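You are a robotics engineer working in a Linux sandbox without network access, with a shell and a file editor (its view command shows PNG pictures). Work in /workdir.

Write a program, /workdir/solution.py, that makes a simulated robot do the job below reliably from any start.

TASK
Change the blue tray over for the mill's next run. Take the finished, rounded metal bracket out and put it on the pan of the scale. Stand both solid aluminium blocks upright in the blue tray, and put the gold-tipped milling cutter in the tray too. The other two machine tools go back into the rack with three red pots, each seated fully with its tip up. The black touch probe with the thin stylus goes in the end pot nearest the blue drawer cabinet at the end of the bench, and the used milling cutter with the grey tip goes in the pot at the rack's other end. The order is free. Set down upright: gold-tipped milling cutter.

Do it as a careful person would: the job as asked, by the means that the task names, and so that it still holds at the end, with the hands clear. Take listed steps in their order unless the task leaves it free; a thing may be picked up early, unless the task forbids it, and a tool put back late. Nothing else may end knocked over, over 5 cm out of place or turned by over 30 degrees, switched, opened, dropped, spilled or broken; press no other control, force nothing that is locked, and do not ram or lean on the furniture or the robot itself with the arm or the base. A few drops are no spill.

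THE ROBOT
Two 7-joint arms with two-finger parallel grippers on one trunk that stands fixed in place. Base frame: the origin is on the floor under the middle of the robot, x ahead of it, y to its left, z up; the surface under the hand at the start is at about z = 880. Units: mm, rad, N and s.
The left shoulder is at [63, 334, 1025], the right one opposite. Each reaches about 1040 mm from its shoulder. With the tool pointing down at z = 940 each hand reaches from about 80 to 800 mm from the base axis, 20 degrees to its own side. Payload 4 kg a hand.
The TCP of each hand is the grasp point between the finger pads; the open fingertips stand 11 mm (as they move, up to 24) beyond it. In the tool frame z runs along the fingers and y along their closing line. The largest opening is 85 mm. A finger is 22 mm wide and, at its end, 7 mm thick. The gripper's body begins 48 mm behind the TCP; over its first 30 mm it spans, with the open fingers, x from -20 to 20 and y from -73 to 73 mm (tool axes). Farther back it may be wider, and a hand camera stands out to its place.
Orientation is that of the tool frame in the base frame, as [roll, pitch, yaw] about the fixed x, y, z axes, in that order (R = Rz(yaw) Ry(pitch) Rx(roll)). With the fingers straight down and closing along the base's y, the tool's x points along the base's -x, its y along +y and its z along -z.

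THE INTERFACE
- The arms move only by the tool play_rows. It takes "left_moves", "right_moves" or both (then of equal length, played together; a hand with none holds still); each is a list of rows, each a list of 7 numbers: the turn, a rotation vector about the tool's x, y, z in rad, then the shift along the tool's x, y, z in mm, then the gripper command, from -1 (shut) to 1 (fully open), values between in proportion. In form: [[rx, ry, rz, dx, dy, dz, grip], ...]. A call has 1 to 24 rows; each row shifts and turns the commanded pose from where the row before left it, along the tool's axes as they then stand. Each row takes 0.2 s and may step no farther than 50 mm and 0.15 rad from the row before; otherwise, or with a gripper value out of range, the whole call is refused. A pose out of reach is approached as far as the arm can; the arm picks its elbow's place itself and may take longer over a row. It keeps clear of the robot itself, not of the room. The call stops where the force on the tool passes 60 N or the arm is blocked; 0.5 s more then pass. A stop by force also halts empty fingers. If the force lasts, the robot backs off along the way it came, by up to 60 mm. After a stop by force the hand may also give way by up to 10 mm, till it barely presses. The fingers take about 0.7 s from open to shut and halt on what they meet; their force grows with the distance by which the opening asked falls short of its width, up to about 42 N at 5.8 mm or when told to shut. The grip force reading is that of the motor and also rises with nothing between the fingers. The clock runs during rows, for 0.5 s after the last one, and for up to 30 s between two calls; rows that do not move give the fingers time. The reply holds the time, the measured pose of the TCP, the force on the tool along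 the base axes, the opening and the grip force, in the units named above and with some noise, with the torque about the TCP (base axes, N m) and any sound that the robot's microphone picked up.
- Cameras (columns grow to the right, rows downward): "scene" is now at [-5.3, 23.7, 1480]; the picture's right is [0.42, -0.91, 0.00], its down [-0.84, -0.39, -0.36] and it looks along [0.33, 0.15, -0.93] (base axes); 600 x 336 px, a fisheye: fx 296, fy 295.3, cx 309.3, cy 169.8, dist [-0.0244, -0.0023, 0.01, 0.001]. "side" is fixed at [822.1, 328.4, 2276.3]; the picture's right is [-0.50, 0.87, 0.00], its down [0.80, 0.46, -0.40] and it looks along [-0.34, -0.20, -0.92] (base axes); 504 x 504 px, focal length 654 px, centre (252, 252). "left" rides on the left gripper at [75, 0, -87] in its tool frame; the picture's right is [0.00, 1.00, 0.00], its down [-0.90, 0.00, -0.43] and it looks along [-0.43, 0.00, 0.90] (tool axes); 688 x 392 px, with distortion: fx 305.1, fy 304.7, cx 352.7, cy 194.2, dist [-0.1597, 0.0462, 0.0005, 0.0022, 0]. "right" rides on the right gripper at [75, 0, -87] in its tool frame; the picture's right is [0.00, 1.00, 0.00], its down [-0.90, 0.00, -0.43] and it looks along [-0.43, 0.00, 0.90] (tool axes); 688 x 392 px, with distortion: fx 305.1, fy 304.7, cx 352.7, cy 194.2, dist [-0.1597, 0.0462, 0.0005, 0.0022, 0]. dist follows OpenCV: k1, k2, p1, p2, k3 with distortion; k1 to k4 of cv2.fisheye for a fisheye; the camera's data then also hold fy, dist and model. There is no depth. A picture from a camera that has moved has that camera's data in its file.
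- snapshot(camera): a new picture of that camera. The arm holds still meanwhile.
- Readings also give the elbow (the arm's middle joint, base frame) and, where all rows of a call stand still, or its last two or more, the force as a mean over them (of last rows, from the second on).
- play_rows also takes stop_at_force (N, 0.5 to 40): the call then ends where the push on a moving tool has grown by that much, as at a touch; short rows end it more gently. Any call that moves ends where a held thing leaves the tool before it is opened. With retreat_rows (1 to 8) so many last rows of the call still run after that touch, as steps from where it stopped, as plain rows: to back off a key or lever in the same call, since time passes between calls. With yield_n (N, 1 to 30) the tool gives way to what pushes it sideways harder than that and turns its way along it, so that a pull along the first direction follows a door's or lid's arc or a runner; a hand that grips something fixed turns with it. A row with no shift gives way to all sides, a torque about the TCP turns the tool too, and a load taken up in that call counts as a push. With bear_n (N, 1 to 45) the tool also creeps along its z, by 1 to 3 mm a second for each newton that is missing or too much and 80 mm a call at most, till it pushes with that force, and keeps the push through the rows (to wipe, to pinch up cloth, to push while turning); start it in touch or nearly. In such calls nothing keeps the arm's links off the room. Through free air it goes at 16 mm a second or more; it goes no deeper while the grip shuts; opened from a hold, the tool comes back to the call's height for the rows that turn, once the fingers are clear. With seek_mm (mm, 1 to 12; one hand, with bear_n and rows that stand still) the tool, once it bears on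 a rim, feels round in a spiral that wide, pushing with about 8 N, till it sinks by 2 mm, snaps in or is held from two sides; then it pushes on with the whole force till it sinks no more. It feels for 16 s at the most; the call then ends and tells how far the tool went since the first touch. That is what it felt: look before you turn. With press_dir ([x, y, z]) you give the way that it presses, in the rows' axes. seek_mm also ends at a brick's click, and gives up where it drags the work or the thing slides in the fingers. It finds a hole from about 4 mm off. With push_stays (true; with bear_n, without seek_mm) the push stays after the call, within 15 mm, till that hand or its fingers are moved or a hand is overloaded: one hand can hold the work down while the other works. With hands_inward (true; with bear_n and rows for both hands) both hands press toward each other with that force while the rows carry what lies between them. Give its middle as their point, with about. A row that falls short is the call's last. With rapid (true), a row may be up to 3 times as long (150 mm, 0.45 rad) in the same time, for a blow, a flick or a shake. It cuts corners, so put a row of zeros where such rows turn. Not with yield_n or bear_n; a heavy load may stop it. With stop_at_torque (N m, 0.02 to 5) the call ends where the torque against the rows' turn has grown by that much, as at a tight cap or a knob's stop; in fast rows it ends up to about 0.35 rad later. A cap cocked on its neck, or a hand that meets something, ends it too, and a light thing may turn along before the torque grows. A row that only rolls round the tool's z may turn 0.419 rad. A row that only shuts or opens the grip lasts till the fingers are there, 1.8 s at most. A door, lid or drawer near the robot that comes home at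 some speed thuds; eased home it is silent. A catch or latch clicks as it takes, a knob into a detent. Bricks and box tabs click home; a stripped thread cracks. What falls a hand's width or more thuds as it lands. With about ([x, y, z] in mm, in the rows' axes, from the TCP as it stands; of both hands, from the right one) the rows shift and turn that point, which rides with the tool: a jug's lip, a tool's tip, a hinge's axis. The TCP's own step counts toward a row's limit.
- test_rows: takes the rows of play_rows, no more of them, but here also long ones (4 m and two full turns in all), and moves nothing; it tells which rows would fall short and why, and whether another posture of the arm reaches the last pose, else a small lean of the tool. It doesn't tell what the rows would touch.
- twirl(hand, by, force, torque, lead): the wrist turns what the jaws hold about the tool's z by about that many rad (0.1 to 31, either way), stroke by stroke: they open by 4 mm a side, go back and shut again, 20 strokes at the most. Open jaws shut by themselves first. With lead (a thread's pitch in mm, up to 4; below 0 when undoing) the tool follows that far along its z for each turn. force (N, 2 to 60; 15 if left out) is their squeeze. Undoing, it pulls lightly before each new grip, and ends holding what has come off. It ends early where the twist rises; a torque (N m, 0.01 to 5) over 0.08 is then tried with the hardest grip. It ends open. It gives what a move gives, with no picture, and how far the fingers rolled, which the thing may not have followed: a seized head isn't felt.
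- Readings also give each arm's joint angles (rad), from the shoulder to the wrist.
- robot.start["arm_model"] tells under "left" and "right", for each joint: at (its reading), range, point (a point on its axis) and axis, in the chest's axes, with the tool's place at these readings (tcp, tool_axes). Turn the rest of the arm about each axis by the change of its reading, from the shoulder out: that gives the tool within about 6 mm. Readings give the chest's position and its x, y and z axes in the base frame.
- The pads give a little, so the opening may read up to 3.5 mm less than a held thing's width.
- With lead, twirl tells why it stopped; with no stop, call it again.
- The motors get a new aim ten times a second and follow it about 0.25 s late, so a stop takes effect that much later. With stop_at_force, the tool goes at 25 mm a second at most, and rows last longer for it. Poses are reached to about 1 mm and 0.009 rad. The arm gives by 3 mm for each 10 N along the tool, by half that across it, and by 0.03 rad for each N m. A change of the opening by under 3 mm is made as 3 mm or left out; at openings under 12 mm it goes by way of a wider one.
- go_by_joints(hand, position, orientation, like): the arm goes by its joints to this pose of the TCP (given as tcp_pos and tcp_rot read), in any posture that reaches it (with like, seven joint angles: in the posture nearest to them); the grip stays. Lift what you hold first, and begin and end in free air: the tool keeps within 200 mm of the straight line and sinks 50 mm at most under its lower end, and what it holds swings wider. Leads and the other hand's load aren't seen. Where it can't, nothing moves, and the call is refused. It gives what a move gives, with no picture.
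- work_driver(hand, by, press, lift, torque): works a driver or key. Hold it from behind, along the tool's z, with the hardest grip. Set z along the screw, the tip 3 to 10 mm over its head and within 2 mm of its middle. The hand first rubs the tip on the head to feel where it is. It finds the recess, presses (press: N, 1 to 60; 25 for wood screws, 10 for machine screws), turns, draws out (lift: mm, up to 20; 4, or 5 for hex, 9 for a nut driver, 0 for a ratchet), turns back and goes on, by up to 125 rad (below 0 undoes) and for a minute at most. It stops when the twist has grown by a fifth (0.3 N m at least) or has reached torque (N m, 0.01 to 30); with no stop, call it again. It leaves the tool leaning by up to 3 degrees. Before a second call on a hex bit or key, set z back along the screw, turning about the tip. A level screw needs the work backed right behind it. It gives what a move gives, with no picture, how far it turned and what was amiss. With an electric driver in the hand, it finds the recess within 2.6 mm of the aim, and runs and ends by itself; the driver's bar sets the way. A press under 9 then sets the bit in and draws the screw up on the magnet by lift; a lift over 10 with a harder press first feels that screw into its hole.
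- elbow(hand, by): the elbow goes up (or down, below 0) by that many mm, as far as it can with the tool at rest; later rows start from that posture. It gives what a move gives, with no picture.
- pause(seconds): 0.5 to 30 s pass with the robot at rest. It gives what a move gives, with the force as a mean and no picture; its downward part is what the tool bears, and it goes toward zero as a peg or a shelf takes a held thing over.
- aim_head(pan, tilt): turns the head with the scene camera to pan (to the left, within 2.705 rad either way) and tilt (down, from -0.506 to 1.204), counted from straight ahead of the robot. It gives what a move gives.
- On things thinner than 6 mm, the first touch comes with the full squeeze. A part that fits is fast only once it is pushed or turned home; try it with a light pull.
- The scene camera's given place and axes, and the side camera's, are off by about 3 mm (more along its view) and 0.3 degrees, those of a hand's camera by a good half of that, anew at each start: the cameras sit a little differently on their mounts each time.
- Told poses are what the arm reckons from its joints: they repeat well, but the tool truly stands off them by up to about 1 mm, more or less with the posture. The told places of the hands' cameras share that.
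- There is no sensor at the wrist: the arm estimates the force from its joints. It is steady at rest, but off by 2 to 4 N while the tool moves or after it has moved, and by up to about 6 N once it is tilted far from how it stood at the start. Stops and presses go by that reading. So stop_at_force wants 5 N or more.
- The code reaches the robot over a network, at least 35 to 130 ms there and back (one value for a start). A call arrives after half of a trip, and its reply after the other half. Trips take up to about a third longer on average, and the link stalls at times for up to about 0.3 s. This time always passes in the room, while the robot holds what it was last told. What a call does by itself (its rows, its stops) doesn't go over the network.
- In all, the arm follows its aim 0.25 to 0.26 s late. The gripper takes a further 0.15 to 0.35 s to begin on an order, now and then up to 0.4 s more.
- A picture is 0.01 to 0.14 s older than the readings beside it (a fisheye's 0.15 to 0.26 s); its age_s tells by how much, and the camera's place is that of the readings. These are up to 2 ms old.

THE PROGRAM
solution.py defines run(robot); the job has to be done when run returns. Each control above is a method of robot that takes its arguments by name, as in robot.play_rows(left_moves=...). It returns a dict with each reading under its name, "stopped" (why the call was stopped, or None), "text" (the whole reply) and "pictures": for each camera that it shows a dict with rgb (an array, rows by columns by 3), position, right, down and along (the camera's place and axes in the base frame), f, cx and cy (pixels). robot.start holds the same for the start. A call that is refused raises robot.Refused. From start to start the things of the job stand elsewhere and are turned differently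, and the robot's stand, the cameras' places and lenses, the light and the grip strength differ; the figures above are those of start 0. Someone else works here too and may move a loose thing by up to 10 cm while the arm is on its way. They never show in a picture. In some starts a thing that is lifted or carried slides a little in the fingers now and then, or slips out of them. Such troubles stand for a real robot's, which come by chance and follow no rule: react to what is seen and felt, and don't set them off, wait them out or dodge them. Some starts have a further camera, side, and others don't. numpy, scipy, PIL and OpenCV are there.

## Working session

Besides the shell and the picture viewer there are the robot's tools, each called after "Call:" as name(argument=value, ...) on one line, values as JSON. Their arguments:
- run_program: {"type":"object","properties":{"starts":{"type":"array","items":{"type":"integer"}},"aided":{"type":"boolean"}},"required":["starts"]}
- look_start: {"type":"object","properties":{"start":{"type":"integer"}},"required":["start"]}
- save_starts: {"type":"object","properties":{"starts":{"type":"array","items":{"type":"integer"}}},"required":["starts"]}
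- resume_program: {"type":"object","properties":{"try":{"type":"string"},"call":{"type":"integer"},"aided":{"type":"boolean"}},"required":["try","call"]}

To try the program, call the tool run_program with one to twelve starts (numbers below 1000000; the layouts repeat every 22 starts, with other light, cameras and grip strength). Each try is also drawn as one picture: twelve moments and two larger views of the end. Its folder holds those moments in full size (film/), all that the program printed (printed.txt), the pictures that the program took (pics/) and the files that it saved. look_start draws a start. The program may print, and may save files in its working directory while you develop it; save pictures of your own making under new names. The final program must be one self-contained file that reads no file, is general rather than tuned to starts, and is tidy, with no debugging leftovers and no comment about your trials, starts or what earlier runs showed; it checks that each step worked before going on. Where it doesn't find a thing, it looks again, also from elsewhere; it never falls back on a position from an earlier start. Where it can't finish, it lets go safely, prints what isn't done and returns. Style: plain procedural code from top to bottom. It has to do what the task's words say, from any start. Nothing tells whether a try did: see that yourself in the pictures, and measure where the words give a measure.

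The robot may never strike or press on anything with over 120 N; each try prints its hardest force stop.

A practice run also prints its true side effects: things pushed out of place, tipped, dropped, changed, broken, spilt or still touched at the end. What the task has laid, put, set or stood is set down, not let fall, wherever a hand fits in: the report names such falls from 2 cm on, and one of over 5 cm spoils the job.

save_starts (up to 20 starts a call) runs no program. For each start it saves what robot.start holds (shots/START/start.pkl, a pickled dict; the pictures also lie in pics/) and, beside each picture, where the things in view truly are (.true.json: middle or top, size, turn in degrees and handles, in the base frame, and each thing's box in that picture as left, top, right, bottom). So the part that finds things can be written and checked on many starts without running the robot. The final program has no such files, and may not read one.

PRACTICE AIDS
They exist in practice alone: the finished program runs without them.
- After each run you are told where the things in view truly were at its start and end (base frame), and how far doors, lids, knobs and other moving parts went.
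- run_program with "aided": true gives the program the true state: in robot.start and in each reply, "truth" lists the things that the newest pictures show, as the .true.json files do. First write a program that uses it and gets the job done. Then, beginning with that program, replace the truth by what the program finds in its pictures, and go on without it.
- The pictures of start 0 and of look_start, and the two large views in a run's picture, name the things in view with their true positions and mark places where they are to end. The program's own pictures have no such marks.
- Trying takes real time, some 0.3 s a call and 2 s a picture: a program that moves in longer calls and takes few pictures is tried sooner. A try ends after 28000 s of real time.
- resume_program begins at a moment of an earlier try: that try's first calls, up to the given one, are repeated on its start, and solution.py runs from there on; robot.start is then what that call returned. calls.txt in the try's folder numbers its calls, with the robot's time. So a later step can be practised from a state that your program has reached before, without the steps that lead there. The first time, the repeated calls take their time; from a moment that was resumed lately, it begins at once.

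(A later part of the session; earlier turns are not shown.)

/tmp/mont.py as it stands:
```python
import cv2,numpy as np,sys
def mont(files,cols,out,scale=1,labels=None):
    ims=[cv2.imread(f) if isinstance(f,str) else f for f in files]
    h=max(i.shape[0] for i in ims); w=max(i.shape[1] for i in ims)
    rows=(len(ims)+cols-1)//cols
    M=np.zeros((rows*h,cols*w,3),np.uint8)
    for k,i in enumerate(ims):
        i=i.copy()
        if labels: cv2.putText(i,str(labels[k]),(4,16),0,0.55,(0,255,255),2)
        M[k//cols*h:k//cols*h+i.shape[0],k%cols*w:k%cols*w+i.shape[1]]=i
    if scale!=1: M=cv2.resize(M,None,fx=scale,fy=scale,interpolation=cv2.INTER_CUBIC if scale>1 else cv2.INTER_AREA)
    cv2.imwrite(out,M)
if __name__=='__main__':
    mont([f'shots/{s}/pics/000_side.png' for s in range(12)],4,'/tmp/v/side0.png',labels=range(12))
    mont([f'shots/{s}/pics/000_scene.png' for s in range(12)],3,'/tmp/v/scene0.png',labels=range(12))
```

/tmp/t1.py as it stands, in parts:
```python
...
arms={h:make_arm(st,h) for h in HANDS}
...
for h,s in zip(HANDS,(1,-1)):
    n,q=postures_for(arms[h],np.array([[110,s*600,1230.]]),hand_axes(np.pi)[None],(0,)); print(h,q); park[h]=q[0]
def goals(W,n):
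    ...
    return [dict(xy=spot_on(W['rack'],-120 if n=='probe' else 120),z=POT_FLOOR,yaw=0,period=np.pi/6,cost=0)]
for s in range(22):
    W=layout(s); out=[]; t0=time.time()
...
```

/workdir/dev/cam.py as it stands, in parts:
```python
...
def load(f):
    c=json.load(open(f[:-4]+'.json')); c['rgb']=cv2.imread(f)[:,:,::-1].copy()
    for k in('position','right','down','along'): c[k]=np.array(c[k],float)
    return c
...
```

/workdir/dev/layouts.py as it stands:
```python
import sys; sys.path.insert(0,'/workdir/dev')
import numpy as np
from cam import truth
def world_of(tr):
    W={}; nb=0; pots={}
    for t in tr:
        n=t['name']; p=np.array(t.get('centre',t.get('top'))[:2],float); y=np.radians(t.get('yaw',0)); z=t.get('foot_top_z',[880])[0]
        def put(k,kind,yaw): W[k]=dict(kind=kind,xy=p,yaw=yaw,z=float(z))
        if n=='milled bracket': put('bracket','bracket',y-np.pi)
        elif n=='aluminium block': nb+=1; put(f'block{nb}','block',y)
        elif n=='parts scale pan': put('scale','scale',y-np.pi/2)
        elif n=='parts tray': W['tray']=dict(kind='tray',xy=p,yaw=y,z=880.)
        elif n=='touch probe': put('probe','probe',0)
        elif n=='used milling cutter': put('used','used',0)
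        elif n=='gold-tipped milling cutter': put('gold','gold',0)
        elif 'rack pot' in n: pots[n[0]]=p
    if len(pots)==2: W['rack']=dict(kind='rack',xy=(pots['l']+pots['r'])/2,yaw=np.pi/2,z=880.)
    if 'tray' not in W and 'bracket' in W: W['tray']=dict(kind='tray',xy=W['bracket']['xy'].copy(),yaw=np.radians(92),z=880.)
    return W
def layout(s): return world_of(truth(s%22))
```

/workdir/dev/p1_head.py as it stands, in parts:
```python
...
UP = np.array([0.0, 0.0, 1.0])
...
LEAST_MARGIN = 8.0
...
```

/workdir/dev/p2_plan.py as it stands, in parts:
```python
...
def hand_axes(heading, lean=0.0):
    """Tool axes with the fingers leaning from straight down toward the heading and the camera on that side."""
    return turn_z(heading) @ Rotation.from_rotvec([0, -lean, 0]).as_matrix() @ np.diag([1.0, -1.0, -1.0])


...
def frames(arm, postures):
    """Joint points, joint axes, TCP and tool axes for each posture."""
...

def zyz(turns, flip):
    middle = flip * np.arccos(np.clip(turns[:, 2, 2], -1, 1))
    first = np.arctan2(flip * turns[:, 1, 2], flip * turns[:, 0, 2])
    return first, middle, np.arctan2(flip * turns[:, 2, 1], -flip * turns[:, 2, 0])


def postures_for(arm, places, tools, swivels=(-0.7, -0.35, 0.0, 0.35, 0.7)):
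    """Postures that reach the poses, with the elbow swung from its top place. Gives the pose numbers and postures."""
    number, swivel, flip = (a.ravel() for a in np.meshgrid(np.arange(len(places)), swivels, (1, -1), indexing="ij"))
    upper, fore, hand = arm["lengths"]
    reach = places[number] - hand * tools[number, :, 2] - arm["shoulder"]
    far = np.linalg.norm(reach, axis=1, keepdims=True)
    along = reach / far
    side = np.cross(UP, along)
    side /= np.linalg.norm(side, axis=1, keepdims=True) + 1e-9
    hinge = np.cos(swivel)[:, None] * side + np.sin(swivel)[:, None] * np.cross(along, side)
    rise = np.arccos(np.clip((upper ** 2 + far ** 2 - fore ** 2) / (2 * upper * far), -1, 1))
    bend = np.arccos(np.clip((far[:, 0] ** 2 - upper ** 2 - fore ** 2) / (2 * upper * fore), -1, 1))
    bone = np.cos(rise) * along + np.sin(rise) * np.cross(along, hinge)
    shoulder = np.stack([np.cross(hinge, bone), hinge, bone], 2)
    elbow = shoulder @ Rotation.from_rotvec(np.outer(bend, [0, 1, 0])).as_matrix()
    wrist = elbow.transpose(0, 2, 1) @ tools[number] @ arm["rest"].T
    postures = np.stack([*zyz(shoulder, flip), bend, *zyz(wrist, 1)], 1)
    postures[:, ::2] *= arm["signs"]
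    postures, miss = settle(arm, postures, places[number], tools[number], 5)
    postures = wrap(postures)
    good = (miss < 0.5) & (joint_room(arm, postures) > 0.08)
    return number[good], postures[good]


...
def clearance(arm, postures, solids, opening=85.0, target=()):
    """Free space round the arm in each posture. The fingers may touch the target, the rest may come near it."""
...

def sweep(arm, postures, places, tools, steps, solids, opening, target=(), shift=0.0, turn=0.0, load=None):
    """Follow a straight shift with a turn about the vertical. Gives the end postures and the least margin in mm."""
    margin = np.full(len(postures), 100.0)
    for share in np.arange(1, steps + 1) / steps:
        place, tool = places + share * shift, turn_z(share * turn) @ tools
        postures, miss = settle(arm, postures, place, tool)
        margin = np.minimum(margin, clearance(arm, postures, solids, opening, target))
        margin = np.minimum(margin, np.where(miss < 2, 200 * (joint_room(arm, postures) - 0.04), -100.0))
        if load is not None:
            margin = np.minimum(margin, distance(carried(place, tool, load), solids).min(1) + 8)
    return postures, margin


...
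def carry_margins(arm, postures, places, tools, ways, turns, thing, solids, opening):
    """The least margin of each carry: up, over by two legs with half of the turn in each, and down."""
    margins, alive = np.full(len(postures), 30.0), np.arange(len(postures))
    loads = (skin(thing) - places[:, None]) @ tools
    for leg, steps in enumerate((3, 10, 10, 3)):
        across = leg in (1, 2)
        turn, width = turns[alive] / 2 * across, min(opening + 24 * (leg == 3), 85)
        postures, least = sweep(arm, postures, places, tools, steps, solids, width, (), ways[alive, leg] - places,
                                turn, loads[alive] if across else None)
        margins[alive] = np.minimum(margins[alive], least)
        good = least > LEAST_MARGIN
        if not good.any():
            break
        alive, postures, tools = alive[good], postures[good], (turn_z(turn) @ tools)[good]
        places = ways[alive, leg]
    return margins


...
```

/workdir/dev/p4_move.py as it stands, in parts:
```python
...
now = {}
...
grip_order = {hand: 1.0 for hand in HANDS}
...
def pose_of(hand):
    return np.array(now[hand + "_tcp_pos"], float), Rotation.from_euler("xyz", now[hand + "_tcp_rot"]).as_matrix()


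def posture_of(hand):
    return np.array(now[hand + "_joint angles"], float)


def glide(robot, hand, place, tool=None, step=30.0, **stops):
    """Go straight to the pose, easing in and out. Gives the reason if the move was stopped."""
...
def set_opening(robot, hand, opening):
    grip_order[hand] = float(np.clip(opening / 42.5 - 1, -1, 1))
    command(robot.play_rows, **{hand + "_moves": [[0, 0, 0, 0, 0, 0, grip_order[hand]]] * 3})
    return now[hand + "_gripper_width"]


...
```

```bash
cd /workdir/runs; ls -d *; cat 006*/printed.txt | cut -c1-210 | head -120
```

```text
002_start1
004_start0
005_start3
006_start1
gj left 3 [-0.13  0.01 -0.2   1.    0.05  1.68  1.4 ] dq [ 0.17 -0.01  0.18  0.01  0.   -0.    0.  ] 7.7
gj left 3 [-0.54 -0.03 -0.11  0.58  0.09  1.69  0.2 ] dq [ 0.04 -0.    0.04  0.   -0.01 -0.    0.  ] 12.0
gj left 3 [-0.96 -0.05 -0.05  0.95  0.05  1.79 -0.77] dq [ 0.03 -0.    0.03  0.    0.01 -0.   -0.  ] 15.6
gj left 3 [-1.39 -0.06  0.01  1.33  0.    1.88 -1.75] dq [ 0.07 -0.    0.06 -0.    0.    0.   -0.  ] 19.2
True
gj right 2 [-0.09  0.06 -0.03  1.34  0.    1.75  1.1 ] dq [ 0.06 -0.    0.06  0.   -0.   -0.    0.  ] 24.1
gj right 2 [-0.74 -0.   -0.01  1.33  0.    1.81 -0.32] dq [ 0.39 -0.01  0.39  0.01  0.01 -0.   -0.01] 29.0
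gj right 2 [-1.39 -0.06  0.    1.33  0.    1.88 -1.75] dq [ 0.05 -0.    0.05  0.   -0.   -0.    0.  ] 33.9
True
== bracket left {'grip': np.int64(0), 'posture': array([ 0.8 ,  0.71, -0.  ,  0.76,  0.  ,  1.67,  0.77]), 'route': array([ 475.  ,  182.  ,  480.  ,  447.  , 1011.  ,  985.  ,    0.  ,    3.27]), 'merit': np.f
gj left 3 [-0.66  0.08  0.03  0.85 -0.15  1.72 -0.35] dq [-0.06  0.01 -0.07 -0.01  0.01  0.01 -0.01] 45.3
gj left 3 [-0.18  0.29  0.02  0.82 -0.1   1.7   0.02] dq [-0.    0.01 -0.01 -0.01  0.01  0.01 -0.01] 47.5
gj left 3 [ 0.31  0.5   0.01  0.79 -0.05  1.69  0.4 ] dq [-0.01  0.   -0.02 -0.01  0.01  0.01 -0.01] 49.6
gj left 3 [ 0.8   0.71 -0.    0.76  0.    1.67  0.77] dq [-0.02  0.   -0.05 -0.    0.03 -0.   -0.02] 51.6
   truth [([470.0, -83.0, 932.0], 90.0, 0, [884.0, 981.0])]
   down 56.5 [470.2 -90.  961.6] F [-0.5, -0.1, 0.8] T [0.12, -0.06, 0.17] w 85.2 0.0 None []
   down2 57.4 [470.1 -91.1 961. ] F [-1.1, 0.1, 0.2] T [0.05, -0.2, 0.02] w 85.2 0.1 None []
   shut 59.9 [469.9 -91.6 961.1] F [-1.1, 0.0, 0.6] T [-0.1, -0.32, -0.2] w 16.1 36.8 None []
   truth [([470.0, -83.0, 932.0], 90.0, 0, [884.0, 981.0])]
   lift 63.6 [ 469.4  -92.1 1088.6] F [0.6, -1.1, -10.4] T [0.13, -0.06, -0.05] w 16.1 36.7 None []
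   truth [([470.0, -83.0, 1060.0], 90.0, 0, [1011.0, 1108.0])]
   carry 66.6 [ 474.5  175.1 1088.4] F [-1.1, -0.4, -10.3] T [0.2, -0.34, 0.04] w 16.1 37.2 None []
   carry 69.5 [ 479.4  437.6 1088.2] F [0.1, -0.3, -9.5] T [0.08, -0.14, -0.05] w 16.1 37.3 None []
   truth [([480.0, 447.0, 1061.0], 90.0, 0, [1012.0, 1110.0])]
   near 70.5 [ 479.7  438.5 1082.8] F [-0.1, -0.4, -10.2] T [0.1, -0.04, 0.05] w 16.1 36.5 None []
   truth [([480.0, 447.0, 1054.0], 90.0, 0, [1006.0, 1103.0])]
   touch 73.6 [ 479.7  439.2 1061.7] F [0.0, -0.8, -7.3] T [0.35, 0.04, 0.25] w 16.1 37.0 stopped in row 12 (left hand): the force on the tool changed by as much as was asked; the commanded pose now lies on the
   end [ 479.9  438.4 1062.1]
   truth [([480.0, 448.0, 1033.0], 90.0, 0, [985.0, 1082.0])]
   open 75.3 [ 479.7  439.2 1061.7] F [-0.2, -0.5, 1.1] T [0.22, -0.14, 0.01] w 41.5 0.1 None []
   truth [([480.0, 448.0, 1033.0], 90.0, 0, [985.0, 1082.0])]
== block1 right {'grip': np.int64(0), 'posture': array([ 1.24,  0.42,  0.  ,  1.27, -0.  ,  1.45, -2.73]), 'route': array([ 343.57,  -22.47,  473.14, -172.95,  966.  ,  884.  ,    1.52,    4.43]), 'merit': np.f
gj left 3 [-0.72 -0.01  0.04  0.72 -0.21  1.62 -0.01] dq [ 0.2  -0.    0.19  0.   -0.    0.    0.  ] 87.1
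gj left 3 [-1.39 -0.06  0.01  1.33  0.    1.88 -1.75] dq [ 0.12 -0.01  0.11  0.    0.   -0.   -0.01] 92.9
gj right 2 [-0.69  0.06  0.04  1.31 -0.    1.77 -1.99] dq [-0.02  0.   -0.02 -0.    0.    0.   -0.  ] 95.4
gj right 2 [-0.05  0.18  0.03  1.3  -0.    1.66 -2.24] dq [-0.04  0.01 -0.05 -0.01  0.01  0.01 -0.01] 97.8
gj right 2 [ 0.6   0.3   0.01  1.28 -0.    1.56 -2.48] dq [ 0.    0.   -0.   -0.01  0.    0.    0.  ] 100.2
gj right 2 [ 1.24  0.42  0.    1.27 -0.    1.45 -2.73] dq [ 0.    0.    0.01 -0.   -0.    0.    0.  ] 102.7
   truth [([214.0, 128.0, 930.0], -85.0, 0, [880.0, 980.0]), ([456.0, 148.0, 930.0], 0.0, 0, [880.0, 980.0])]
   down 107.7 [214.1 127.8 958.2] F [0.2, 0.4, 1.2] T [-0.17, -0.13, 0.13] w 85.2 0.1 None []
   down2 108.5 [213.9 128.  958.6] F [0.3, 0.7, 0.9] T [-0.21, -0.11, 0.09] w 85.2 0.0 None []
   shut 110.4 [214.  128.1 958. ] F [1.0, 0.1, 3.8] T [-0.45, -0.21, -0.44] w 70.1 36.8 None []
   truth [([214.0, 128.0, 930.0], -85.0, 0, [880.0, 980.0]), ([456.0, 148.0, 930.0], 0.0, 0, [880.0, 980.0])]
   lift 113.6 [ 213.7  128.3 1043.3] F [0.9, 0.2, -25.0] T [-0.18, -0.05, -0.01] w 70.1 36.3 None []
   truth [([214.0, 128.0, 1015.0], -85.0, 0, [965.0, 1066.0]), ([456.0, 148.0, 930.0], 0.0, 0, [880.0, 980.0])]
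   carry 116.3 [ 343.8  -22.8 1044.7] F [0.5, 1.4, -24.2] T [-0.32, 0.06, 0.0] w 70.1 36.8 None []
   carry 118.8 [ 474.  -171.5 1041.9] F [0.1, 0.5, -24.7] T [-0.28, -0.22, -0.01] w 70.1 36.4 None []
   truth [([473.0, -172.0, 1014.0], 2.0, 1, [963.0, 1065.0]), ([456.0, 148.0, 930.0], 0.0, 0, [880.0, 980.0])]
   near 121.5 [ 473.9 -172.7  981.3] F [0.7, 0.3, -22.3] T [-0.16, -0.05, 0.27] w 70.1 36.9 None []
   truth [([473.0, -173.0, 953.0], 2.0, 1, [902.0, 1004.0]), ([456.0, 148.0, 930.0], 0.0, 0, [880.0, 980.0])]
   touch 124.4 [ 473.1 -172.2  962.1] F [-0.7, -0.9, -18.7] T [0.01, -0.25, 0.2] w 70.1 36.5 stopped in row 11 (right hand): the force on the tool changed by as much as was asked; the commanded pose now lies on
   end [ 473.04 -172.94  962.  ]
   truth [([472.0, -172.0, 934.0], 2.0, 0, [884.0, 984.0]), ([456.0, 148.0, 930.0], 0.0, 0, [880.0, 980.0])]
   open 127.5 [ 472.3 -172.2  959.8] F [0.6, 0.5, 0.7] T [-0.18, 0.04, 0.24] w 85.2 0.0 None []
   truth [([472.0, -172.0, 934.0], 2.0, 0, [884.0, 984.0]), ([456.0, 148.0, 930.0], 0.0, 0, [880.0, 980.0])]
== block2 right {'grip': np.int64(1), 'posture': array([ 0.88,  0.84, -0.  ,  0.52,  0.  ,  1.79,  2.26]), 'route': array([461.43,  77.47, 466.86,   6.95, 966.  , 884.  ,   0.03,   2.2 ]), 'merit': np.float64(1
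gj right 2 [ 0.61  0.58 -0.02  0.97  0.01  1.59  0.97] dq [-0.02  0.   -0.04 -0.    0.03  0.   -0.02] 135.8
gj right 2 [ 0.88  0.84 -0.    0.52  0.    1.79  2.26] dq [-0.01  0.   -0.05 -0.01  0.04  0.01 -0.01] 140.3
   truth [([472.0, -172.0, 934.0], 2.0, 0, [884.0, 984.0]), ([456.0, 148.0, 930.0], 0.0, 0, [880.0, 980.0])]
   down 145.5 [456.2 148.  958.3] F [0.2, -0.1, 1.4] T [0.0, -0.17, 0.29] w 85.2 0.1 None []
   down2 146.3 [456.3 148.  958.7] F [0.9, -0.2, 0.3] T [0.1, -0.01, 0.25] w 85.2 0.1 None []
   shut 148.6 [456.3 148.5 958.7] F [0.3, -0.2, 4.2] T [-0.52, 0.12, 0.22] w 70.1 36.4 None []
   truth [([472.0, -172.0, 934.0], 2.0, 0, [884.0, 984.0]), ([456.0, 148.0, 930.0], 0.0, 0, [880.0, 980.0])]
   lift 151.4 [455.3 147.3 961.3] F [0.0, -0.1, -5.5] T [0.18, -0.1, 0.15] w 70.1 35.8 stopped in row 8 (right hand): the arm was blocked; the commanded pose is now the measured one []
   truth [([472.0, -172.0, 934.0], 2.0, 0, [884.0, 984.0]), ([454.0, 145.0, 932.0], 1.0, 4, [880.0, 984.0])]
   carry 153.6 [ 460.8   79.2 1047.3] F [1.4, -0.6, -0.3] T [-0.23, 0.19, 0.19] w 17.7 1.2 stopped in row 6 (right hand): the held thing left the tool; the commanded pose is now the measured one []
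   carry 155.2 [ 466.9    7.  1044.6] F [0.9, 0.9, 0.2] T [-0.31, 0.12, 0.16] w 0.0 29.9 None []
   truth [([472.0, -173.0, 934.0], 2.0, 0, [884.0, 984.0]), ([454.0, 103.0, 930.0], 2.0, 0, [880.0, 980.0])]
   near 157.4 [467.2   7.7 982.6] F [0.8, -0.3, 0.3] T [-0.02, -0.12, 0.16] w 0.0 29.2 None []
   truth [([472.0, -173.0, 934.0], 2.0, 0, [884.0, 984.0]), ([454.0, 103.0, 930.0], 2.0, 0, [880.0, 980.0])]
   touch 160.9 [466.5   8.1 947.4] F [0.5, -0.3, 2.3] T [-0.18, 0.01, 0.28] w 0.0 29.5 None []
   end [467.14   7.46 962.7 ]
   truth [([472.0, -173.0, 934.0], 2.0, 0, [884.0, 984.0]), ([454.0, 103.0, 930.0], 2.0, 0, [880.0, 980.0])]
   open 163.3 [467.2   3.8 945.7] F [-0.6, -6.8, -3.0] T [0.09, -0.16, 0.33] w 84.3 0.2 None []
   truth [([472.0, -173.0, 934.0], 2.0, 0, [884.0, 984.0]), ([454.0, 106.0, 930.0], 2.0, 0, [880.0, 980.0])]
   moved block2 [466.86   6.95] [454. 106.]
== gold left {'grip': np.int64(8), 'posture': array([ 1.21,  0.49, -0.  ,  1.04, -0.  ,  1.61,  0.88]), 'route': array([ 355.  , -116.5 ,  470.  ,  -83.  , 1010.  ,  884.  ,    0.  ,    3.25]), 'merit': np.floa
gj right 2 [-0.04  0.34 -0.08  1.18  0.04  1.62  1.05] dq [ 0.01 -0.    0.01  0.   -0.   -0.    0.01] 172.7
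gj right 2 [-0.72  0.14 -0.04  1.25  0.02  1.75 -0.35] dq [ 0.07 -0.    0.08  0.   -0.01 -0.    0.02] 177.5
gj right 2 [-1.39 -0.06  0.    1.33  0.    1.88 -1.75] dq [ 0.04 -0.    0.04  0.    0.   -0.   -0.01] 182.3
gj left 3 [-0.78 -0.02  0.09  1.08  0.13  1.72 -1.01] dq [-0.19  0.01 -0.19 -0.   -0.   -0.    0.  ] 185.6
gj left 3 [-0.3   0.03  0.07  0.83  0.25  1.57 -0.27] dq [-0.02  0.   -0.03 -0.    0.01  0.   -0.01] 188.7
gj left 3 [0.21 0.18 0.05 0.9  0.17 1.58 0.11] dq [-0.03  0.   -0.05  0.    0.02  0.   -0.01] 190.8
gj left 3 [0.71 0.34 0.02 0.97 0.08 1.6  0.5 ] dq [-0.01  0.01 -0.03 -0.01  0.01  0.01 -0.01] 192.8
gj left 3 [ 1.21  0.49 -0.    1.04 -0.    1.61  0.88] dq [-0.02  0.   -0.04 -0.    0.02  0.   -0.01] 194.9
   truth [([240.0, -150.0, 964.0], 90.0, 0, [893.0, 1035.0])]
   down 199.9 [ 240.1 -150.1  993.3] F [-0.9, -0.5, 0.2] T [0.21, -0.27, 0.13] w 84.9 0.0 None []
   down2 200.8 [ 240.2 -150.1  993.2] F [-1.4, -0.6, 0.3] T [0.22, -0.34, 0.05] w 84.9 0.0 None []
   shut 203.1 [ 240.2 -150.2  993.2] F [-2.4, 0.5, 0.6] T [0.02, -0.39, -0.06] w 41.5 36.8 None []
   truth [([240.0, -150.0, 964.0], 90.0, 0, [893.0, 1035.0])]
   lift 204.8 [ 239.9 -150.4 1056.6] F [-0.2, 0.5, 1.1] T [-0.06, -0.06, -0.24] w 21.1 1.8 stopped in row 6 (left hand): the held thing left the tool; the commanded pose is now the measured one []
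   truth [([240.0, -150.0, 964.0], 88.0, 0, [893.0, 1035.0])]
   carry 206.9 [ 355.3 -116.4 1110.5] F [0.5, -0.3, 0.8] T [0.15, 0.09, -0.01] w 0.0 26.7 None []
   carry 208.9 [ 470.6  -83.1 1109.8] F [0.4, -0.4, 1.1] T [0.01, 0.05, 0.11] w 0.0 26.5 None []
   truth [([240.0, -150.0, 964.0], 88.0, 0, [893.0, 1035.0])]
   near 211.7 [ 469.4  -83.2 1004.2] F [0.3, -0.1, 1.0] T [0.11, -0.01, 0.11] w 0.0 26.5 None []
   truth [([240.0, -150.0, 964.0], 88.0, 0, [893.0, 1035.0])]
   touch 215.4 [470.5 -83.9 970.1] F [0.2, 0.2, 1.0] T [0.02, 0.01, 0.13] w 0.0 26.5 None []
   end [470.2 -83.2 984.2]
   truth [([240.0, -150.0, 964.0], 88.0, 0, [893.0, 1035.0])]
   open 217.6 [470.6 -84.  970. ] F [0.1, 0.2, 1.1] T [0.02, 0.01, 0.14] w 66.7 0.0 None []
   truth [([240.0, -150.0, 964.0], 88.0, 0, [893.0, 1035.0])]
   moved gold [470. -83.] [ 240. -150.]
== used left {'grip': np.int64(12), 'posture': array([ 0.74,  0.52, -0.  ,  1.42,  0.7 ,  0.76, -1.15]), 'route': array([472.  , -19.5 , 240.  , -30.  , 966.  , 893.  ,  -1.57,   4.51]), 'merit': np.float64(16.
gj left 2 [ 0.75  0.61 -0.03  1.08  0.36  1.23  0.07] dq [ 0.    0.    0.01 -0.01 -0.01  0.    0.01] 226.8
gj left 2 [ 0.74  0.52 -0.    1.42  0.7   0.76 -1.15] dq [ 0.01  0.    0.02 -0.   -0.02 -0.01  0.02] 231.1
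   truth [([704.0, -9.0, 951.0], 100.0, 0, [880.0, 1022.0])]
   down 236.3 [704.5  -9.4 964.3] F [-0.2, -1.9, -1.1] T [0.17, -0.08, 0.11] w 85.2 0.0 None []
   down2 237.1 [703.2  -9.4 965.9] F [0.7, -1.5, -1.8] T [0.16, 0.0, -0.07] w 85.2 0.0 None []
   shut 239.8 [703.3  -8.5 965.7] F [0.6, -0.4, -1.1] T [0.05, 0.05, -0.07] w 42.8 37.0 None []
   truth [([704.0, -9.0, 951.0], 100.0, 0, [880.0, 1022.0])]
   lift 242.1 [ 702.7   -8.7 1051.5] F [1.4, -1.3, -10.9] T [0.2, 0.08, -0.16] w 42.8 36.5 None []
   truth [([704.0, -9.0, 1037.0], 100.0, 0, [965.0, 1108.0])]
   carry 244.8 [ 472.   -18.7 1050.6] F [0.1, -0.3, -8.8] T [0.05, 0.26, -0.08] w 42.8 36.6 None []
   carry 247.5 [ 241.1  -29.1 1051.4] F [-1.7, 1.7, -7.0] T [0.3, -0.04, 0.19] w 42.8 36.5 None []
   truth [([241.0, -30.0, 1037.0], 10.0, 1, [966.0, 1109.0])]
   near 249.0 [ 239.7  -30.  1024.1] F [-2.9, 0.4, -7.5] T [0.14, -0.32, 0.49] w 42.8 35.9 None []
   truth [([240.0, -31.0, 1010.0], 10.0, 1, [939.0, 1081.0])]
   touch 255.0 [239.8 -28.1 977.9] F [-2.9, 6.5, -1.9] T [-0.23, -0.19, 0.36] w 42.8 36.4 stopped in row 9 (left hand): the force on the tool changed by as much as was asked; the commanded pose now lies on the 
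   end [240.5 -29.3 978.7]
```

```bash
cd /workdir/dev; awk '$2>146 && $2<152 || $2>200 && $2<205' ../runs/006_start1/calls.txt; cat > ex3.py <<'E'

np.set_printoptions(precision=2, suppress=True, linewidth=200)
def log(*a): print(*a)
def st(h,tag): print('  ',tag,round(now['time'],1),pose_of(h)[0],'F',now[h+'_force'],'w',now[h+'_gripper_width'],now[h+'_grip_force'],'q',posture_of(h)[[1,3,5]],(now['stopped'] or '')[:70])
def run(robot):
    now.update(robot.start); h='right'; grip_order[h]=-1
    print('arm_model' in now)
    p,R=pose_of(h); st(h,'start')
    for i in range(5):
        glide(robot,h,pose_of(h)[0]+UP*6,R,step=3); st(h,'up')
    for i in range(4):
        glide(robot,h,pose_of(h)[0]+UP*15,R,step=8); st(h,'up')
E
cat p1_head.py p2_plan.py p4_move.py ex3.py > ../solution.py
```

```text
76 146.3 s play_rows
77 146.5 s snapshot
78 148.6 s play_rows
79 148.7 s snapshot
80 151.4 s play_rows
81 151.6 s snapshot
105 200.8 s play_rows
106 200.9 s snapshot
107 203.1 s play_rows
108 203.2 s snapshot
109 204.8 s play_rows
110 204.9 s snapshot
```

Call:
resume_program(try="006_start1", call=79)

```text
start 1: the program ran to its end; ended at 163 s after 9 calls; force stops 0; side effects: blank is still touched; picture: runs/007_start1/film.png
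truly, at the start (base frame, mm): milled bracket middle [470.0, -83.0, 932.0], turned 90.0 degrees; parts scale pan top [480.0, 447.0, 985.0], turned 90.0 degrees; aluminium block middle [214.0, 128.0, 930.0], turned -85.0 degrees; parts tray top [470.0, -83.0, 884.0], turned 92.0 degrees; aluminium block middle [456.0, 148.0, 930.0], turned 0.0 degrees; used milling cutter middle [704.0, -9.0, 951.0], turned 100.0 degrees; right tool rack pot top [240.0, -30.0, 892.0], turned 90.0 degrees; touch probe middle [634.0, 192.0, 958.0], turned 151.0 degrees; left tool rack pot top [240.0, -270.0, 892.0], turned 90.0 degrees; gold-tipped milling cutter middle [240.0, -150.0, 964.0], turned 90.0 degrees; parts tray middle [470.0, -83.0, 910.0], turned 92.0 degrees; parts scale middle [500.0, 447.0, 1090.0], turned 90.0 degrees; oil brush middle [280.0, -500.0, 979.0], turned 90.0 degrees
truly, at the end (base frame, mm): milled bracket middle [480.0, 448.0, 1033.0], turned 90.0 degrees; parts scale pan top [480.0, 447.0, 985.0], turned 90.0 degrees; aluminium block middle [472.0, -172.0, 934.0], turned 2.0 degrees; parts tray top [470.0, -83.0, 884.0], turned 92.0 degrees; aluminium block middle [452.0, 144.0, 930.0], turned 0.0 degrees; used milling cutter middle [704.0, -9.0, 951.0], turned 100.0 degrees; right tool rack pot top [240.0, -30.0, 892.0], turned 90.0 degrees; touch probe middle [634.0, 192.0, 958.0], turned 151.0 degrees; left tool rack pot top [240.0, -270.0, 892.0], turned 90.0 degrees; gold-tipped milling cutter middle [240.0, -150.0, 964.0], turned 90.0 degrees; parts tray middle [470.0, -83.0, 910.0], turned 92.0 degrees; parts scale middle [500.0, 447.0, 1090.0], turned 90.0 degrees; parts scale tare button middle [643.0, 507.0, 944.0], slid to -0.0 (shut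 0.0, open 2.0); swarf tin middle [875.0, 125.0, 902.0], turned 90.0 degrees
truly, parts that move: parts scale tare button slides from 0 (shut) to 2 (open) mm: -0 at the start, -0 to -0 on the way, -0 at the end
True
   start 148.7 [456.  148.4 958.8] F [0.0, 0.2, 3.8] w 70.1 36.7 q [0.83 0.88 1.44] 
   up 150.2 [456.  148.4 958.8] F [2.1, -1.3, -6.6] w 70.1 36.7 q [0.83 0.87 1.44] 
   up 151.6 [455.8 147.7 958.8] F [1.8, -0.3, -18.2] w 70.1 36.2 q [0.83 0.88 1.44] 
   up 153.0 [455.3 147.4 959. ] F [0.9, -0.3, -18.0] w 70.1 37.3 q [0.83 0.87 1.45] 
   up 154.4 [455.4 147.4 959. ] F [0.4, 0.5, -18.3] w 70.1 36.0 q [0.83 0.86 1.46] 
   up 155.8 [455.3 146.9 958.9] F [2.5, 1.5, -17.9] w 70.1 36.1 q [0.83 0.87 1.45] 
   up 157.8 [454.5 145.8 959.1] F [-0.8, -4.2, -5.4] w 70.1 36.6 q [0.83 0.86 1.46] stopped in row 4 (right hand): the arm was blocked; the commanded pose
   up 159.2 [454.4 146.  959.3] F [1.8, -0.2, -18.3] w 70.1 36.9 q [0.84 0.86 1.47] 
   up 160.6 [453.6 144.9 959.7] F [1.2, 1.0, -19.7] w 70.1 36.8 q [0.84 0.85 1.48] 
   up 162.5 [452.7 144.  959.1] F [-0.3, -3.5, -6.9] w 70.1 36.4 q [0.83 0.88 1.45] stopped in row 4 (right hand): the arm was blocked; the commanded pose
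```

```bash
cd /workdir/dev; sed -i "s/h='right'/h='left'/; s/    print('arm_model' in now)//; s/UP\*6,R,step=3/UP*4,R,step=2/" ex3.py; cat p1_head.py p2_plan.py p4_move.py ex3.py > ../solution.py
```

```text
(no output)
```

Call:
resume_program(try="006_start1", call=108)

```text
start 1: the program ran to its end; ended at 216 s after 9 calls; force stops 0; side effects: new cutter is still touched; picture: runs/008_start1/film.png
truly, at the start (base frame, mm): milled bracket middle [470.0, -83.0, 932.0], turned 90.0 degrees; parts scale pan top [480.0, 447.0, 985.0], turned 90.0 degrees; aluminium block middle [214.0, 128.0, 930.0], turned -85.0 degrees; parts tray top [470.0, -83.0, 884.0], turned 92.0 degrees; aluminium block middle [456.0, 148.0, 930.0], turned 0.0 degrees; used milling cutter middle [704.0, -9.0, 951.0], turned 100.0 degrees; right tool rack pot top [240.0, -30.0, 892.0], turned 90.0 degrees; touch probe middle [634.0, 192.0, 958.0], turned 151.0 degrees; left tool rack pot top [240.0, -270.0, 892.0], turned 90.0 degrees; gold-tipped milling cutter middle [240.0, -150.0, 964.0], turned 90.0 degrees; parts tray middle [470.0, -83.0, 910.0], turned 92.0 degrees; parts scale middle [500.0, 447.0, 1090.0], turned 90.0 degrees; oil brush middle [280.0, -500.0, 979.0], turned 90.0 degrees
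truly, at the end (base frame, mm): milled bracket middle [480.0, 448.0, 1033.0], turned 90.0 degrees; aluminium block middle [472.0, -173.0, 934.0], turned 2.0 degrees; parts tray top [470.0, -83.0, 884.0], turned 92.0 degrees; aluminium block middle [454.0, 106.0, 930.0], turned 2.0 degrees; used milling cutter middle [704.0, -9.0, 951.0], turned 100.0 degrees; right tool rack pot top [240.0, -30.0, 892.0], turned 90.0 degrees; touch probe middle [634.0, 192.0, 958.0], turned 151.0 degrees; left tool rack pot top [240.0, -270.0, 892.0], turned 90.0 degrees; gold-tipped milling cutter middle [241.0, -150.0, 1043.0], turned 90.0 degrees; parts tray middle [470.0, -83.0, 910.0], turned 92.0 degrees; oil brush middle [280.0, -500.0, 979.0], turned 90.0 degrees; measuring jug middle [300.0, -700.0, 952.0], turned 110.0 degrees; brush pot middle [280.0, -500.0, 935.0], turned 90.0 degrees; lid middle [310.0, -910.0, 1063.0], turned 90.0 degrees; oil dish middle [450.0, -480.0, 898.0], turned 90.0 degrees
truly, parts that move: parts scale tare button slides from 0 (shut) to 2 (open) mm: -0 at the start, -0 to -0 on the way, -0 at the end; height gauge slider slides from 0 (shut) to 160 (open) mm: 2.3 at the start, 2.3 to 2.3 on the way, 2.3 at the end
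   start 203.2 [ 240.1 -150.3  993.3] F [-1.5, 0.2, 0.7] w 41.5 36.0 q [0.53 1.32 1.29] 
   up 204.7 [ 240.  -150.1  993.3] F [-0.7, -0.6, -8.3] w 41.5 36.6 q [0.53 1.32 1.3 ] 
   up 206.2 [ 240.3 -150.2  999.4] F [-0.8, -0.9, -9.1] w 41.5 36.7 q [0.53 1.31 1.31] 
   up 207.6 [ 240.4 -150.  1005.3] F [-0.2, -1.2, -8.7] w 41.5 36.3 q [0.52 1.29 1.33] 
   up 209.0 [ 240.7 -150.  1009.2] F [0.0, -0.5, -8.5] w 41.5 35.9 q [0.52 1.29 1.34] 
   up 210.4 [ 240.6 -150.1 1012.6] F [-0.2, -1.1, -8.9] w 41.5 36.7 q [0.52 1.28 1.35] 
   up 211.9 [ 240.7 -149.9 1027.7] F [-0.2, -0.3, -7.9] w 41.5 36.2 q [0.51 1.24 1.4 ] 
   up 213.3 [ 240.1 -150.2 1043.1] F [0.1, 0.2, -7.6] w 41.5 36.6 q [0.5  1.2  1.44] 
   up 214.7 [ 240.5 -150.1 1058.2] F [0.3, -0.4, -7.9] w 41.5 36.1 q [0.5  1.16 1.49] 
   up 216.1 [ 240.9 -150.3 1072.6] F [-1.1, -0.6, -7.9] w 41.5 36.4 q [0.49 1.12 1.53]
```

```bash
cd /workdir/dev; cat > ex3.py <<'E'

np.set_printoptions(precision=2, suppress=True, linewidth=200)
def log(*a): print(*a)
def st(h,tag): print('  ',tag,round(now['time'],1),pose_of(h)[0],'F',now[h+'_force'],'w',now[h+'_gripper_width'],(now['stopped'] or '')[:70])
def run(robot):
    now.update(robot.start); h='left'; grip_order[h]=-1
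    p,R=pose_of(h)
    for i in range(5):
        glide(robot,h,p+UP*117,R,step=15); st(h,'up')
        if now['stopped']: set_opening(robot,h,70)
        glide(robot,h,p+UP*40,R,step=15)
        glide(robot,h,p+UP*40,R,step=15)
        glide(robot,h,p-UP*(2 if grip_order[h]<0 else 0),R,step=4,stop_at_force=8); st(h,'down')
        set_opening(robot,h,70); glide(robot,h,p,R); set_opening(robot,h,0)
E
cat p1_head.py p2_plan.py p4_move.py ex3.py > ../solution.py
```

```text
(no output)
```

Call:
resume_program(try="006_start1", call=108)

```text
start 1: the program ran to its end; ended at 271 s after 35 calls; force stops 0; side effects: new cutter is still touched; picture: runs/009_start1/film.png
truly, at the start (base frame, mm): milled bracket middle [470.0, -83.0, 932.0], turned 90.0 degrees; parts scale pan top [480.0, 447.0, 985.0], turned 90.0 degrees; aluminium block middle [214.0, 128.0, 930.0], turned -85.0 degrees; parts tray top [470.0, -83.0, 884.0], turned 92.0 degrees; aluminium block middle [456.0, 148.0, 930.0], turned 0.0 degrees; used milling cutter middle [704.0, -9.0, 951.0], turned 100.0 degrees; right tool rack pot top [240.0, -30.0, 892.0], turned 90.0 degrees; touch probe middle [634.0, 192.0, 958.0], turned 151.0 degrees; left tool rack pot top [240.0, -270.0, 892.0], turned 90.0 degrees; gold-tipped milling cutter middle [240.0, -150.0, 964.0], turned 90.0 degrees; parts tray middle [470.0, -83.0, 910.0], turned 92.0 degrees; parts scale middle [500.0, 447.0, 1090.0], turned 90.0 degrees; oil brush middle [280.0, -500.0, 979.0], turned 90.0 degrees
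truly, at the end (base frame, mm): milled bracket middle [480.0, 448.0, 1033.0], turned 90.0 degrees; aluminium block middle [472.0, -173.0, 934.0], turned 2.0 degrees; parts tray top [470.0, -83.0, 884.0], turned 92.0 degrees; aluminium block middle [454.0, 106.0, 930.0], turned 2.0 degrees; used milling cutter middle [704.0, -9.0, 951.0], turned 100.0 degrees; right tool rack pot top [240.0, -30.0, 892.0], turned 90.0 degrees; touch probe middle [634.0, 192.0, 958.0], turned 151.0 degrees; left tool rack pot top [240.0, -270.0, 892.0], turned 90.0 degrees; gold-tipped milling cutter middle [240.0, -150.0, 964.0], turned 89.0 degrees; parts tray middle [470.0, -83.0, 910.0], turned 92.0 degrees; oil brush middle [280.0, -500.0, 979.0], turned 90.0 degrees; measuring jug middle [300.0, -700.0, 952.0], turned 110.0 degrees; brush pot middle [280.0, -500.0, 935.0], turned 90.0 degrees; lid middle [310.0, -910.0, 1063.0], turned 90.0 degrees; oil dish middle [450.0, -480.0, 898.0], turned 90.0 degrees
   up 205.9 [ 239.6 -150.  1109.8] F [-0.8, -1.1, -7.8] w 41.5 
   down 211.8 [ 240.4 -150.2  993.4] F [-0.5, 0.2, -0.8] w 41.5 
   up 219.9 [ 239.6 -150.1 1110.2] F [0.2, 0.1, -8.2] w 41.5 
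   down 225.7 [ 240.1 -150.   991.8] F [-1.0, -0.1, -7.0] w 41.5 
   up 233.3 [ 240.5 -149.3 1109.8] F [1.1, -0.1, -8.6] w 41.5 
   down 238.1 [ 240.5 -150.4 1012. ] F [-0.7, -0.3, 3.1] w 31.3 stopped in row 7 (left hand): the held thing left the tool; the comman
   up 246.5 [ 238.5 -150.  1109.1] F [0.8, -0.9, -7.6] w 41.2 
   down 252.9 [ 239.5 -150.   994.7] F [-0.2, -0.9, -6.4] w 41.2 stopped in row 11 (left hand): the force on the tool changed by as muc
   up 259.8 [ 240.8 -150.2 1110.2] F [-0.7, 0.2, -7.5] w 41.2 
   down 265.6 [ 240.  -150.4  993.6] F [-0.3, -1.4, -4.2] w 41.2
```

```bash
cd /workdir/dev; python3 - <<'E'
s=open('p1_head.py').read()
s+='''WEIGHT = {"block": 24.5, "bracket": 10.5, "gold": 9.0, "used": 9.0, "probe": 9.0}
WIDTH = {"block": 70.0, "bracket": 16.0, "gold": 42.0, "used": 42.0, "probe": 42.0}

# Weights of the links in N: the joints that each lies between (7 is the TCP), how far along, and the weight.
LINK_WEIGHTS = [(1, 3, 0.24, 11.4), (1, 3, 0.78, 11.4), (3, 5, 0.24, 9.1), (3, 5, 0.87, 6.6),
                (5, 7, 0.15, 6.6), (5, 7, 0.44, 4.9), (5, 7, 0.68, 9.8)]
TORQUE_LIMITS = np.array([35.0, 35.0, 35.0, 35.0, 8.0, 8.0, 8.0])
'''
open('p1_head.py','w').write(s)
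s=open('p2_plan.py').read()
s=s.replace('''def zyz(''','''def strain(arm, postures, weight):
    """The largest share of its holding torque that any joint needs with that weight in the hand."""
    points, axes, tcp, _ = frames(arm, postures)
    chain = np.concatenate([points, tcp[:, None]], 1)
    torques = np.zeros_like(postures)
    for first, last, share, newtons in LINK_WEIGHTS + [(5, 7, 1.0, weight)]:
        lever = (chain[:, first] + share * (chain[:, last] - chain[:, first]))[:, None] - points
        moment = newtons / 1000 * (lever[..., 0] * axes[..., 1] - lever[..., 1] * axes[..., 0])
        torques[:, :first + 2] += moment[:, :first + 2]
    return (np.abs(torques) / TORQUE_LIMITS).max(1)


def zyz(''')
s=s.replace("shift=0.0, turn=0.0, load=None):","shift=0.0, turn=0.0, load=None,\n          weight=0.0):")
s=s.replace("""        if load is not None:""","""        margin = np.minimum(margin, LEAST_MARGIN + 200 * (1 - strain(arm, postures, weight)))
        if load is not None:""")
s=s.replace("turn, loads[alive] if across else None)","turn, loads[alive] if across else None, WEIGHT[thing[\"kind\"]])")
s=s.replace("swivels=(-0.7, -0.35, 0.0, 0.35, 0.7)","swivels=(-0.9, -0.6, -0.3, 0.0, 0.3, 0.6, 0.9)")
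open('p2_plan.py','w').write(s)
s=open('/tmp/t1.py').read()
s=s.replace("hand_axes(np.pi)","hand_axes(s*1.4)").replace("for s in range(22):","print(strain(arms['right'],np.array([[0.88,0.83,0,0.87,0,1.45,2.26]]),18.5)*35)\nfor s in range(22):")
open('/tmp/t1.py','w').write(s)
E
OMP_NUM_THREADS=1 python3 /tmp/t1.py
```

```text
left [[-1.39 -0.06  0.01  1.32  0.    1.88 -0.01]]
right [[-1.39 -0.06  0.    1.33  0.    1.88 -0.01]]
[35.65]
0 br l l0.26 m23 | bl r l0.0 m15 | bl l l0.0 m13 | go r l0.0 m27 | us l l0.72 m15 | pr l l0.72 m15 8s
1 br l l0.0 m27 | bl r l0.0 m13 | bl l l0.0 m16 | go l l0.0 m27 | us l l0.72 m15 | pr l l0.72 m15 8s
2 br l l0.52 m6 | bl r l0.0 m15 | bl l l0.52 m7 | go r l0.0 m26 | us r l0.72 m14 | pr l l0.72 m15 6s
3 br l l0.0 m25 | bl l l0.0 m14 | bl l l0.26 m3 | go l l0.0 m27 | us l l0.72 m14 | pr r l0.72 m16 8s
4 br NONE | bl NONE | bl NONE | go NONE | us NONE | pr l l0.72 m15 6s
5 br l l0.52 m10 | bl r l0.26 m6 | bl r l0.26 m8 | go r l0.0 m25 | us l l0.72 m4 | pr l l0.72 m16 6s
6 br l l0.0 m26 | bl r l0.0 m13 | bl l l0.0 m15 | go r l0.0 m27 | us r l0.72 m15 | pr r l0.72 m15 10s
7 br l l0.0 m25 | bl l l0.0 m13 | bl l l0.26 m6 | go l l0.0 m27 | us r l0.72 m15 | pr l l0.72 m14 5s
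8 br l l0.26 m22 | bl r l0.0 m13 | bl r l0.26 m8 | go r l0.0 m27 | us r l0.72 m13 | pr r l0.72 m15 7s
9 br l l0.52 m12 | bl r l0.0 m14 | bl r l0.26 m-8 | go r l0.0 m27 | us l l0.72 m13 | pr r l0.72 m17 6s
10 br l l0.52 m15 | bl r l0.0 m12 | bl NONE | go r l0.0 m27 | us NONE | pr r l0.72 m15 5s
11 br l l0.26 m23 | bl l l0.0 m8 | bl r l0.52 m4 | go r l0.0 m27 | us r l0.72 m14 | pr l l0.72 m15 7s
12 br l l0.26 m23 | bl r l0.0 m10 | bl l l0.0 m11 | go r l0.0 m27 | us r l0.72 m14 | pr l l0.72 m16 7s
13 br r l0.52 m6 | bl r l0.0 m13 | bl r l0.26 m10 | go r l0.0 m27 | us r l0.72 m10 | pr r l0.72 m7 4s
14 br NONE | bl r l0.52 m6 | bl NONE | go NONE | us NONE | pr NONE 6s
15 br l l0.26 m23 | bl r l0.0 m12 | bl r l0.26 m8 | go r l0.0 m27 | us r l0.72 m15 | pr r l0.72 m16 8s
16 br l l0.0 m21 | bl l l0.26 m4 | bl NONE | go l l0.0 m27 | us l l0.72 m11 | pr l l0.72 m-7 4s
17 br r l0.52 m-15 | bl r l0.0 m14 | bl r l0.0 m14 | go r l0.0 m27 | us r l0.72 m6 | pr r l0.72 m16 5s
18 br l l0.26 m20 | bl l l0.26 m7 | bl r l0.52 m-0 | go r l0.0 m27 | us r l0.72 m10 | pr r l0.72 m16 8s
19 br l l0.0 m27 | bl l l0.0 m7 | bl r l0.52 m6 | go l l0.0 m27 | us r l0.72 m13 | pr l l0.72 m15 7s
20 br l l0.26 m22 | bl l l0.0 m11 | bl r l0.52 m6 | go l l0.0 m27 | us r l0.72 m16 | pr l l0.0 m16 8s
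21 br r l0.52 m-19 | bl r l0.26 m-0 | bl r l0.26 m-0 | go r l0.0 m13 | us NONE | pr r l0.72 m-9 9s
```

```bash
cd /workdir/dev; sed -n '1,/^print(strain/p' /tmp/t1.py > /tmp/thead.py; cat /tmp/thead.py > /tmp/t2.py; cat >> /tmp/t2.py <<'E'
h='right'; arm=arms[h]
for xy in [(657,-60),(640,-60),(672,-110),(690,-20),(740,-100)]:
  for lean in (0,0.26,0.52,0.78):
    out=[]
    for sw in (-1.2,-0.9,-0.6,-0.3,0,0.3,0.6,0.9,1.2):
        n,q=postures_for(arm,np.array([[*xy,1045.]]),hand_axes(0.0,lean)[None],(sw,))
        out.append('   -     ' if not len(q) else f"{strain(arm,q,24.5).min():.2f}/{clearance(arm,q,np.zeros((0,8))).max():4.0f}")
    print(xy,lean,' '.join(out))
E
OMP_NUM_THREADS=1 python3 /tmp/t2.py | tail -20
```

```text
(657, -60) 0    -         -         -         -         -         -         -         -         -     
(657, -60) 0.26 1.04/  10 1.05/  30 1.07/  44 1.10/  52 1.11/   7 1.10/   6 1.10/  -3 1.09/ -14 1.10/ -28
(657, -60) 0.52 0.88/  51 0.88/ 126 0.92/ 112 0.99/ 127 1.04/  77 1.03/  74 1.01/   9 1.00/  -7 1.01/ -26
(657, -60) 0.78 0.89/ 114 0.92/ 114 0.90/ 114 0.89/ 114 0.99/ 114 0.97/  82 0.95/  13 0.93/  -6 0.95/ -29
(640, -60) 0 1.16/ -36 1.16/ -29 1.16/ -23 1.17/ -20 1.17/ -20 1.16/ -20 1.16/ -23 1.16/ -29 1.16/ -36
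(640, -60) 0.26 1.00/  13 1.00/  34 1.03/  50 1.06/  59 1.08/  12 1.07/  10 1.06/   1 1.06/ -11 1.06/ -26
(640, -60) 0.52 0.83/  92 0.83/ 135 0.87/ 163 0.95/ 132 1.01/  81 0.99/  78 0.97/  11 0.96/  -5 0.97/ -24
(640, -60) 0.78 0.88/ 114 0.92/ 114 0.90/ 114 0.85/ 114 0.96/ 114 0.94/  85 0.91/  14 0.90/  -4 0.93/ -28
(672, -110) 0    -         -         -         -         -         -         -         -         -     
(672, -110) 0.26 1.03/   9 1.03/  29 1.05/  45 1.08/  55 1.10/  10 1.09/   8 1.08/  -1 1.07/ -13 1.08/ -27
(672, -110) 0.52 0.86/  53 0.86/  88 0.90/ 115 0.98/ 129 1.03/  80 1.02/  75 0.98/  11 0.93/  -3 0.94/ -23
(672, -110) 0.78 0.82/ 112 0.87/ 114 0.93/ 114 0.87/ 114 0.98/ 114 0.96/  83 0.87/  17 0.86/  -2 0.92/ -27
(690, -20) 0    -         -         -         -         -         -         -         -         -     
(690, -20) 0.26 1.18/ -34 1.19/ -25 1.20/ -18 1.21/ -14 1.22/ -13 1.21/ -14 1.21/ -18 1.20/ -26 1.20/ -35
(690, -20) 0.52 1.01/  40 1.02/  68 1.06/  48 1.11/  58 1.14/  61 1.13/   9 1.11/   1 1.12/ -14 1.12/ -31
(690, -20) 0.78 0.92/  97 0.93/ 114 0.93/ 114 1.02/ 114 1.09/  74 1.08/  70 1.07/   5 1.05/ -12 1.06/ -34
(740, -100) 0    -         -         -         -         -         -         -         -         -     
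(740, -100) 0.26 1.23/ -37 1.23/ -30 1.24/ -24 1.24/ -21 1.25/ -21 1.24/ -21 1.24/ -24 1.25/ -32 1.25/ -70
(740, -100) 0.52 1.05/   4 1.06/  28 1.10/  46 1.14/  55 1.17/   9 1.15/   7 1.15/  -3 1.14/ -16 1.14/ -32
(740, -100) 0.78 0.91/  36 0.91/  76 0.97/ 105 1.05/  70 1.11/  74 1.10/  16 1.07/   5 1.02/ -10 1.03/ -32
```

```bash
cd /workdir/dev; ls ../runs/006_start1; python3 - <<'E'
import pickle,sys; sys.path.insert(0,'/tmp')
from mont import *
D=pickle.load(open('/workdir/runs/006_start1/data.pkl','rb'))
tags=['above bracket','lift bracket','above block1','at block1','lift block1','near block1','above gold','shut gold','above used','lift used','near used','after used','above probe','lift probe','after probe']
S=[d for t in tags for d in D if d['tag']==t]+[[d for d in D if d['tag']=='parked'][2]]
mont([d['pic']['rgb'][:,:,::-1] for d in S],4,'/tmp/v/a.png',scale=0.72,labels=[d['tag'] for d in S])
E
```

```text
calls.txt
data.pkl
film
film.png
pics
printed.txt
solution.py
```

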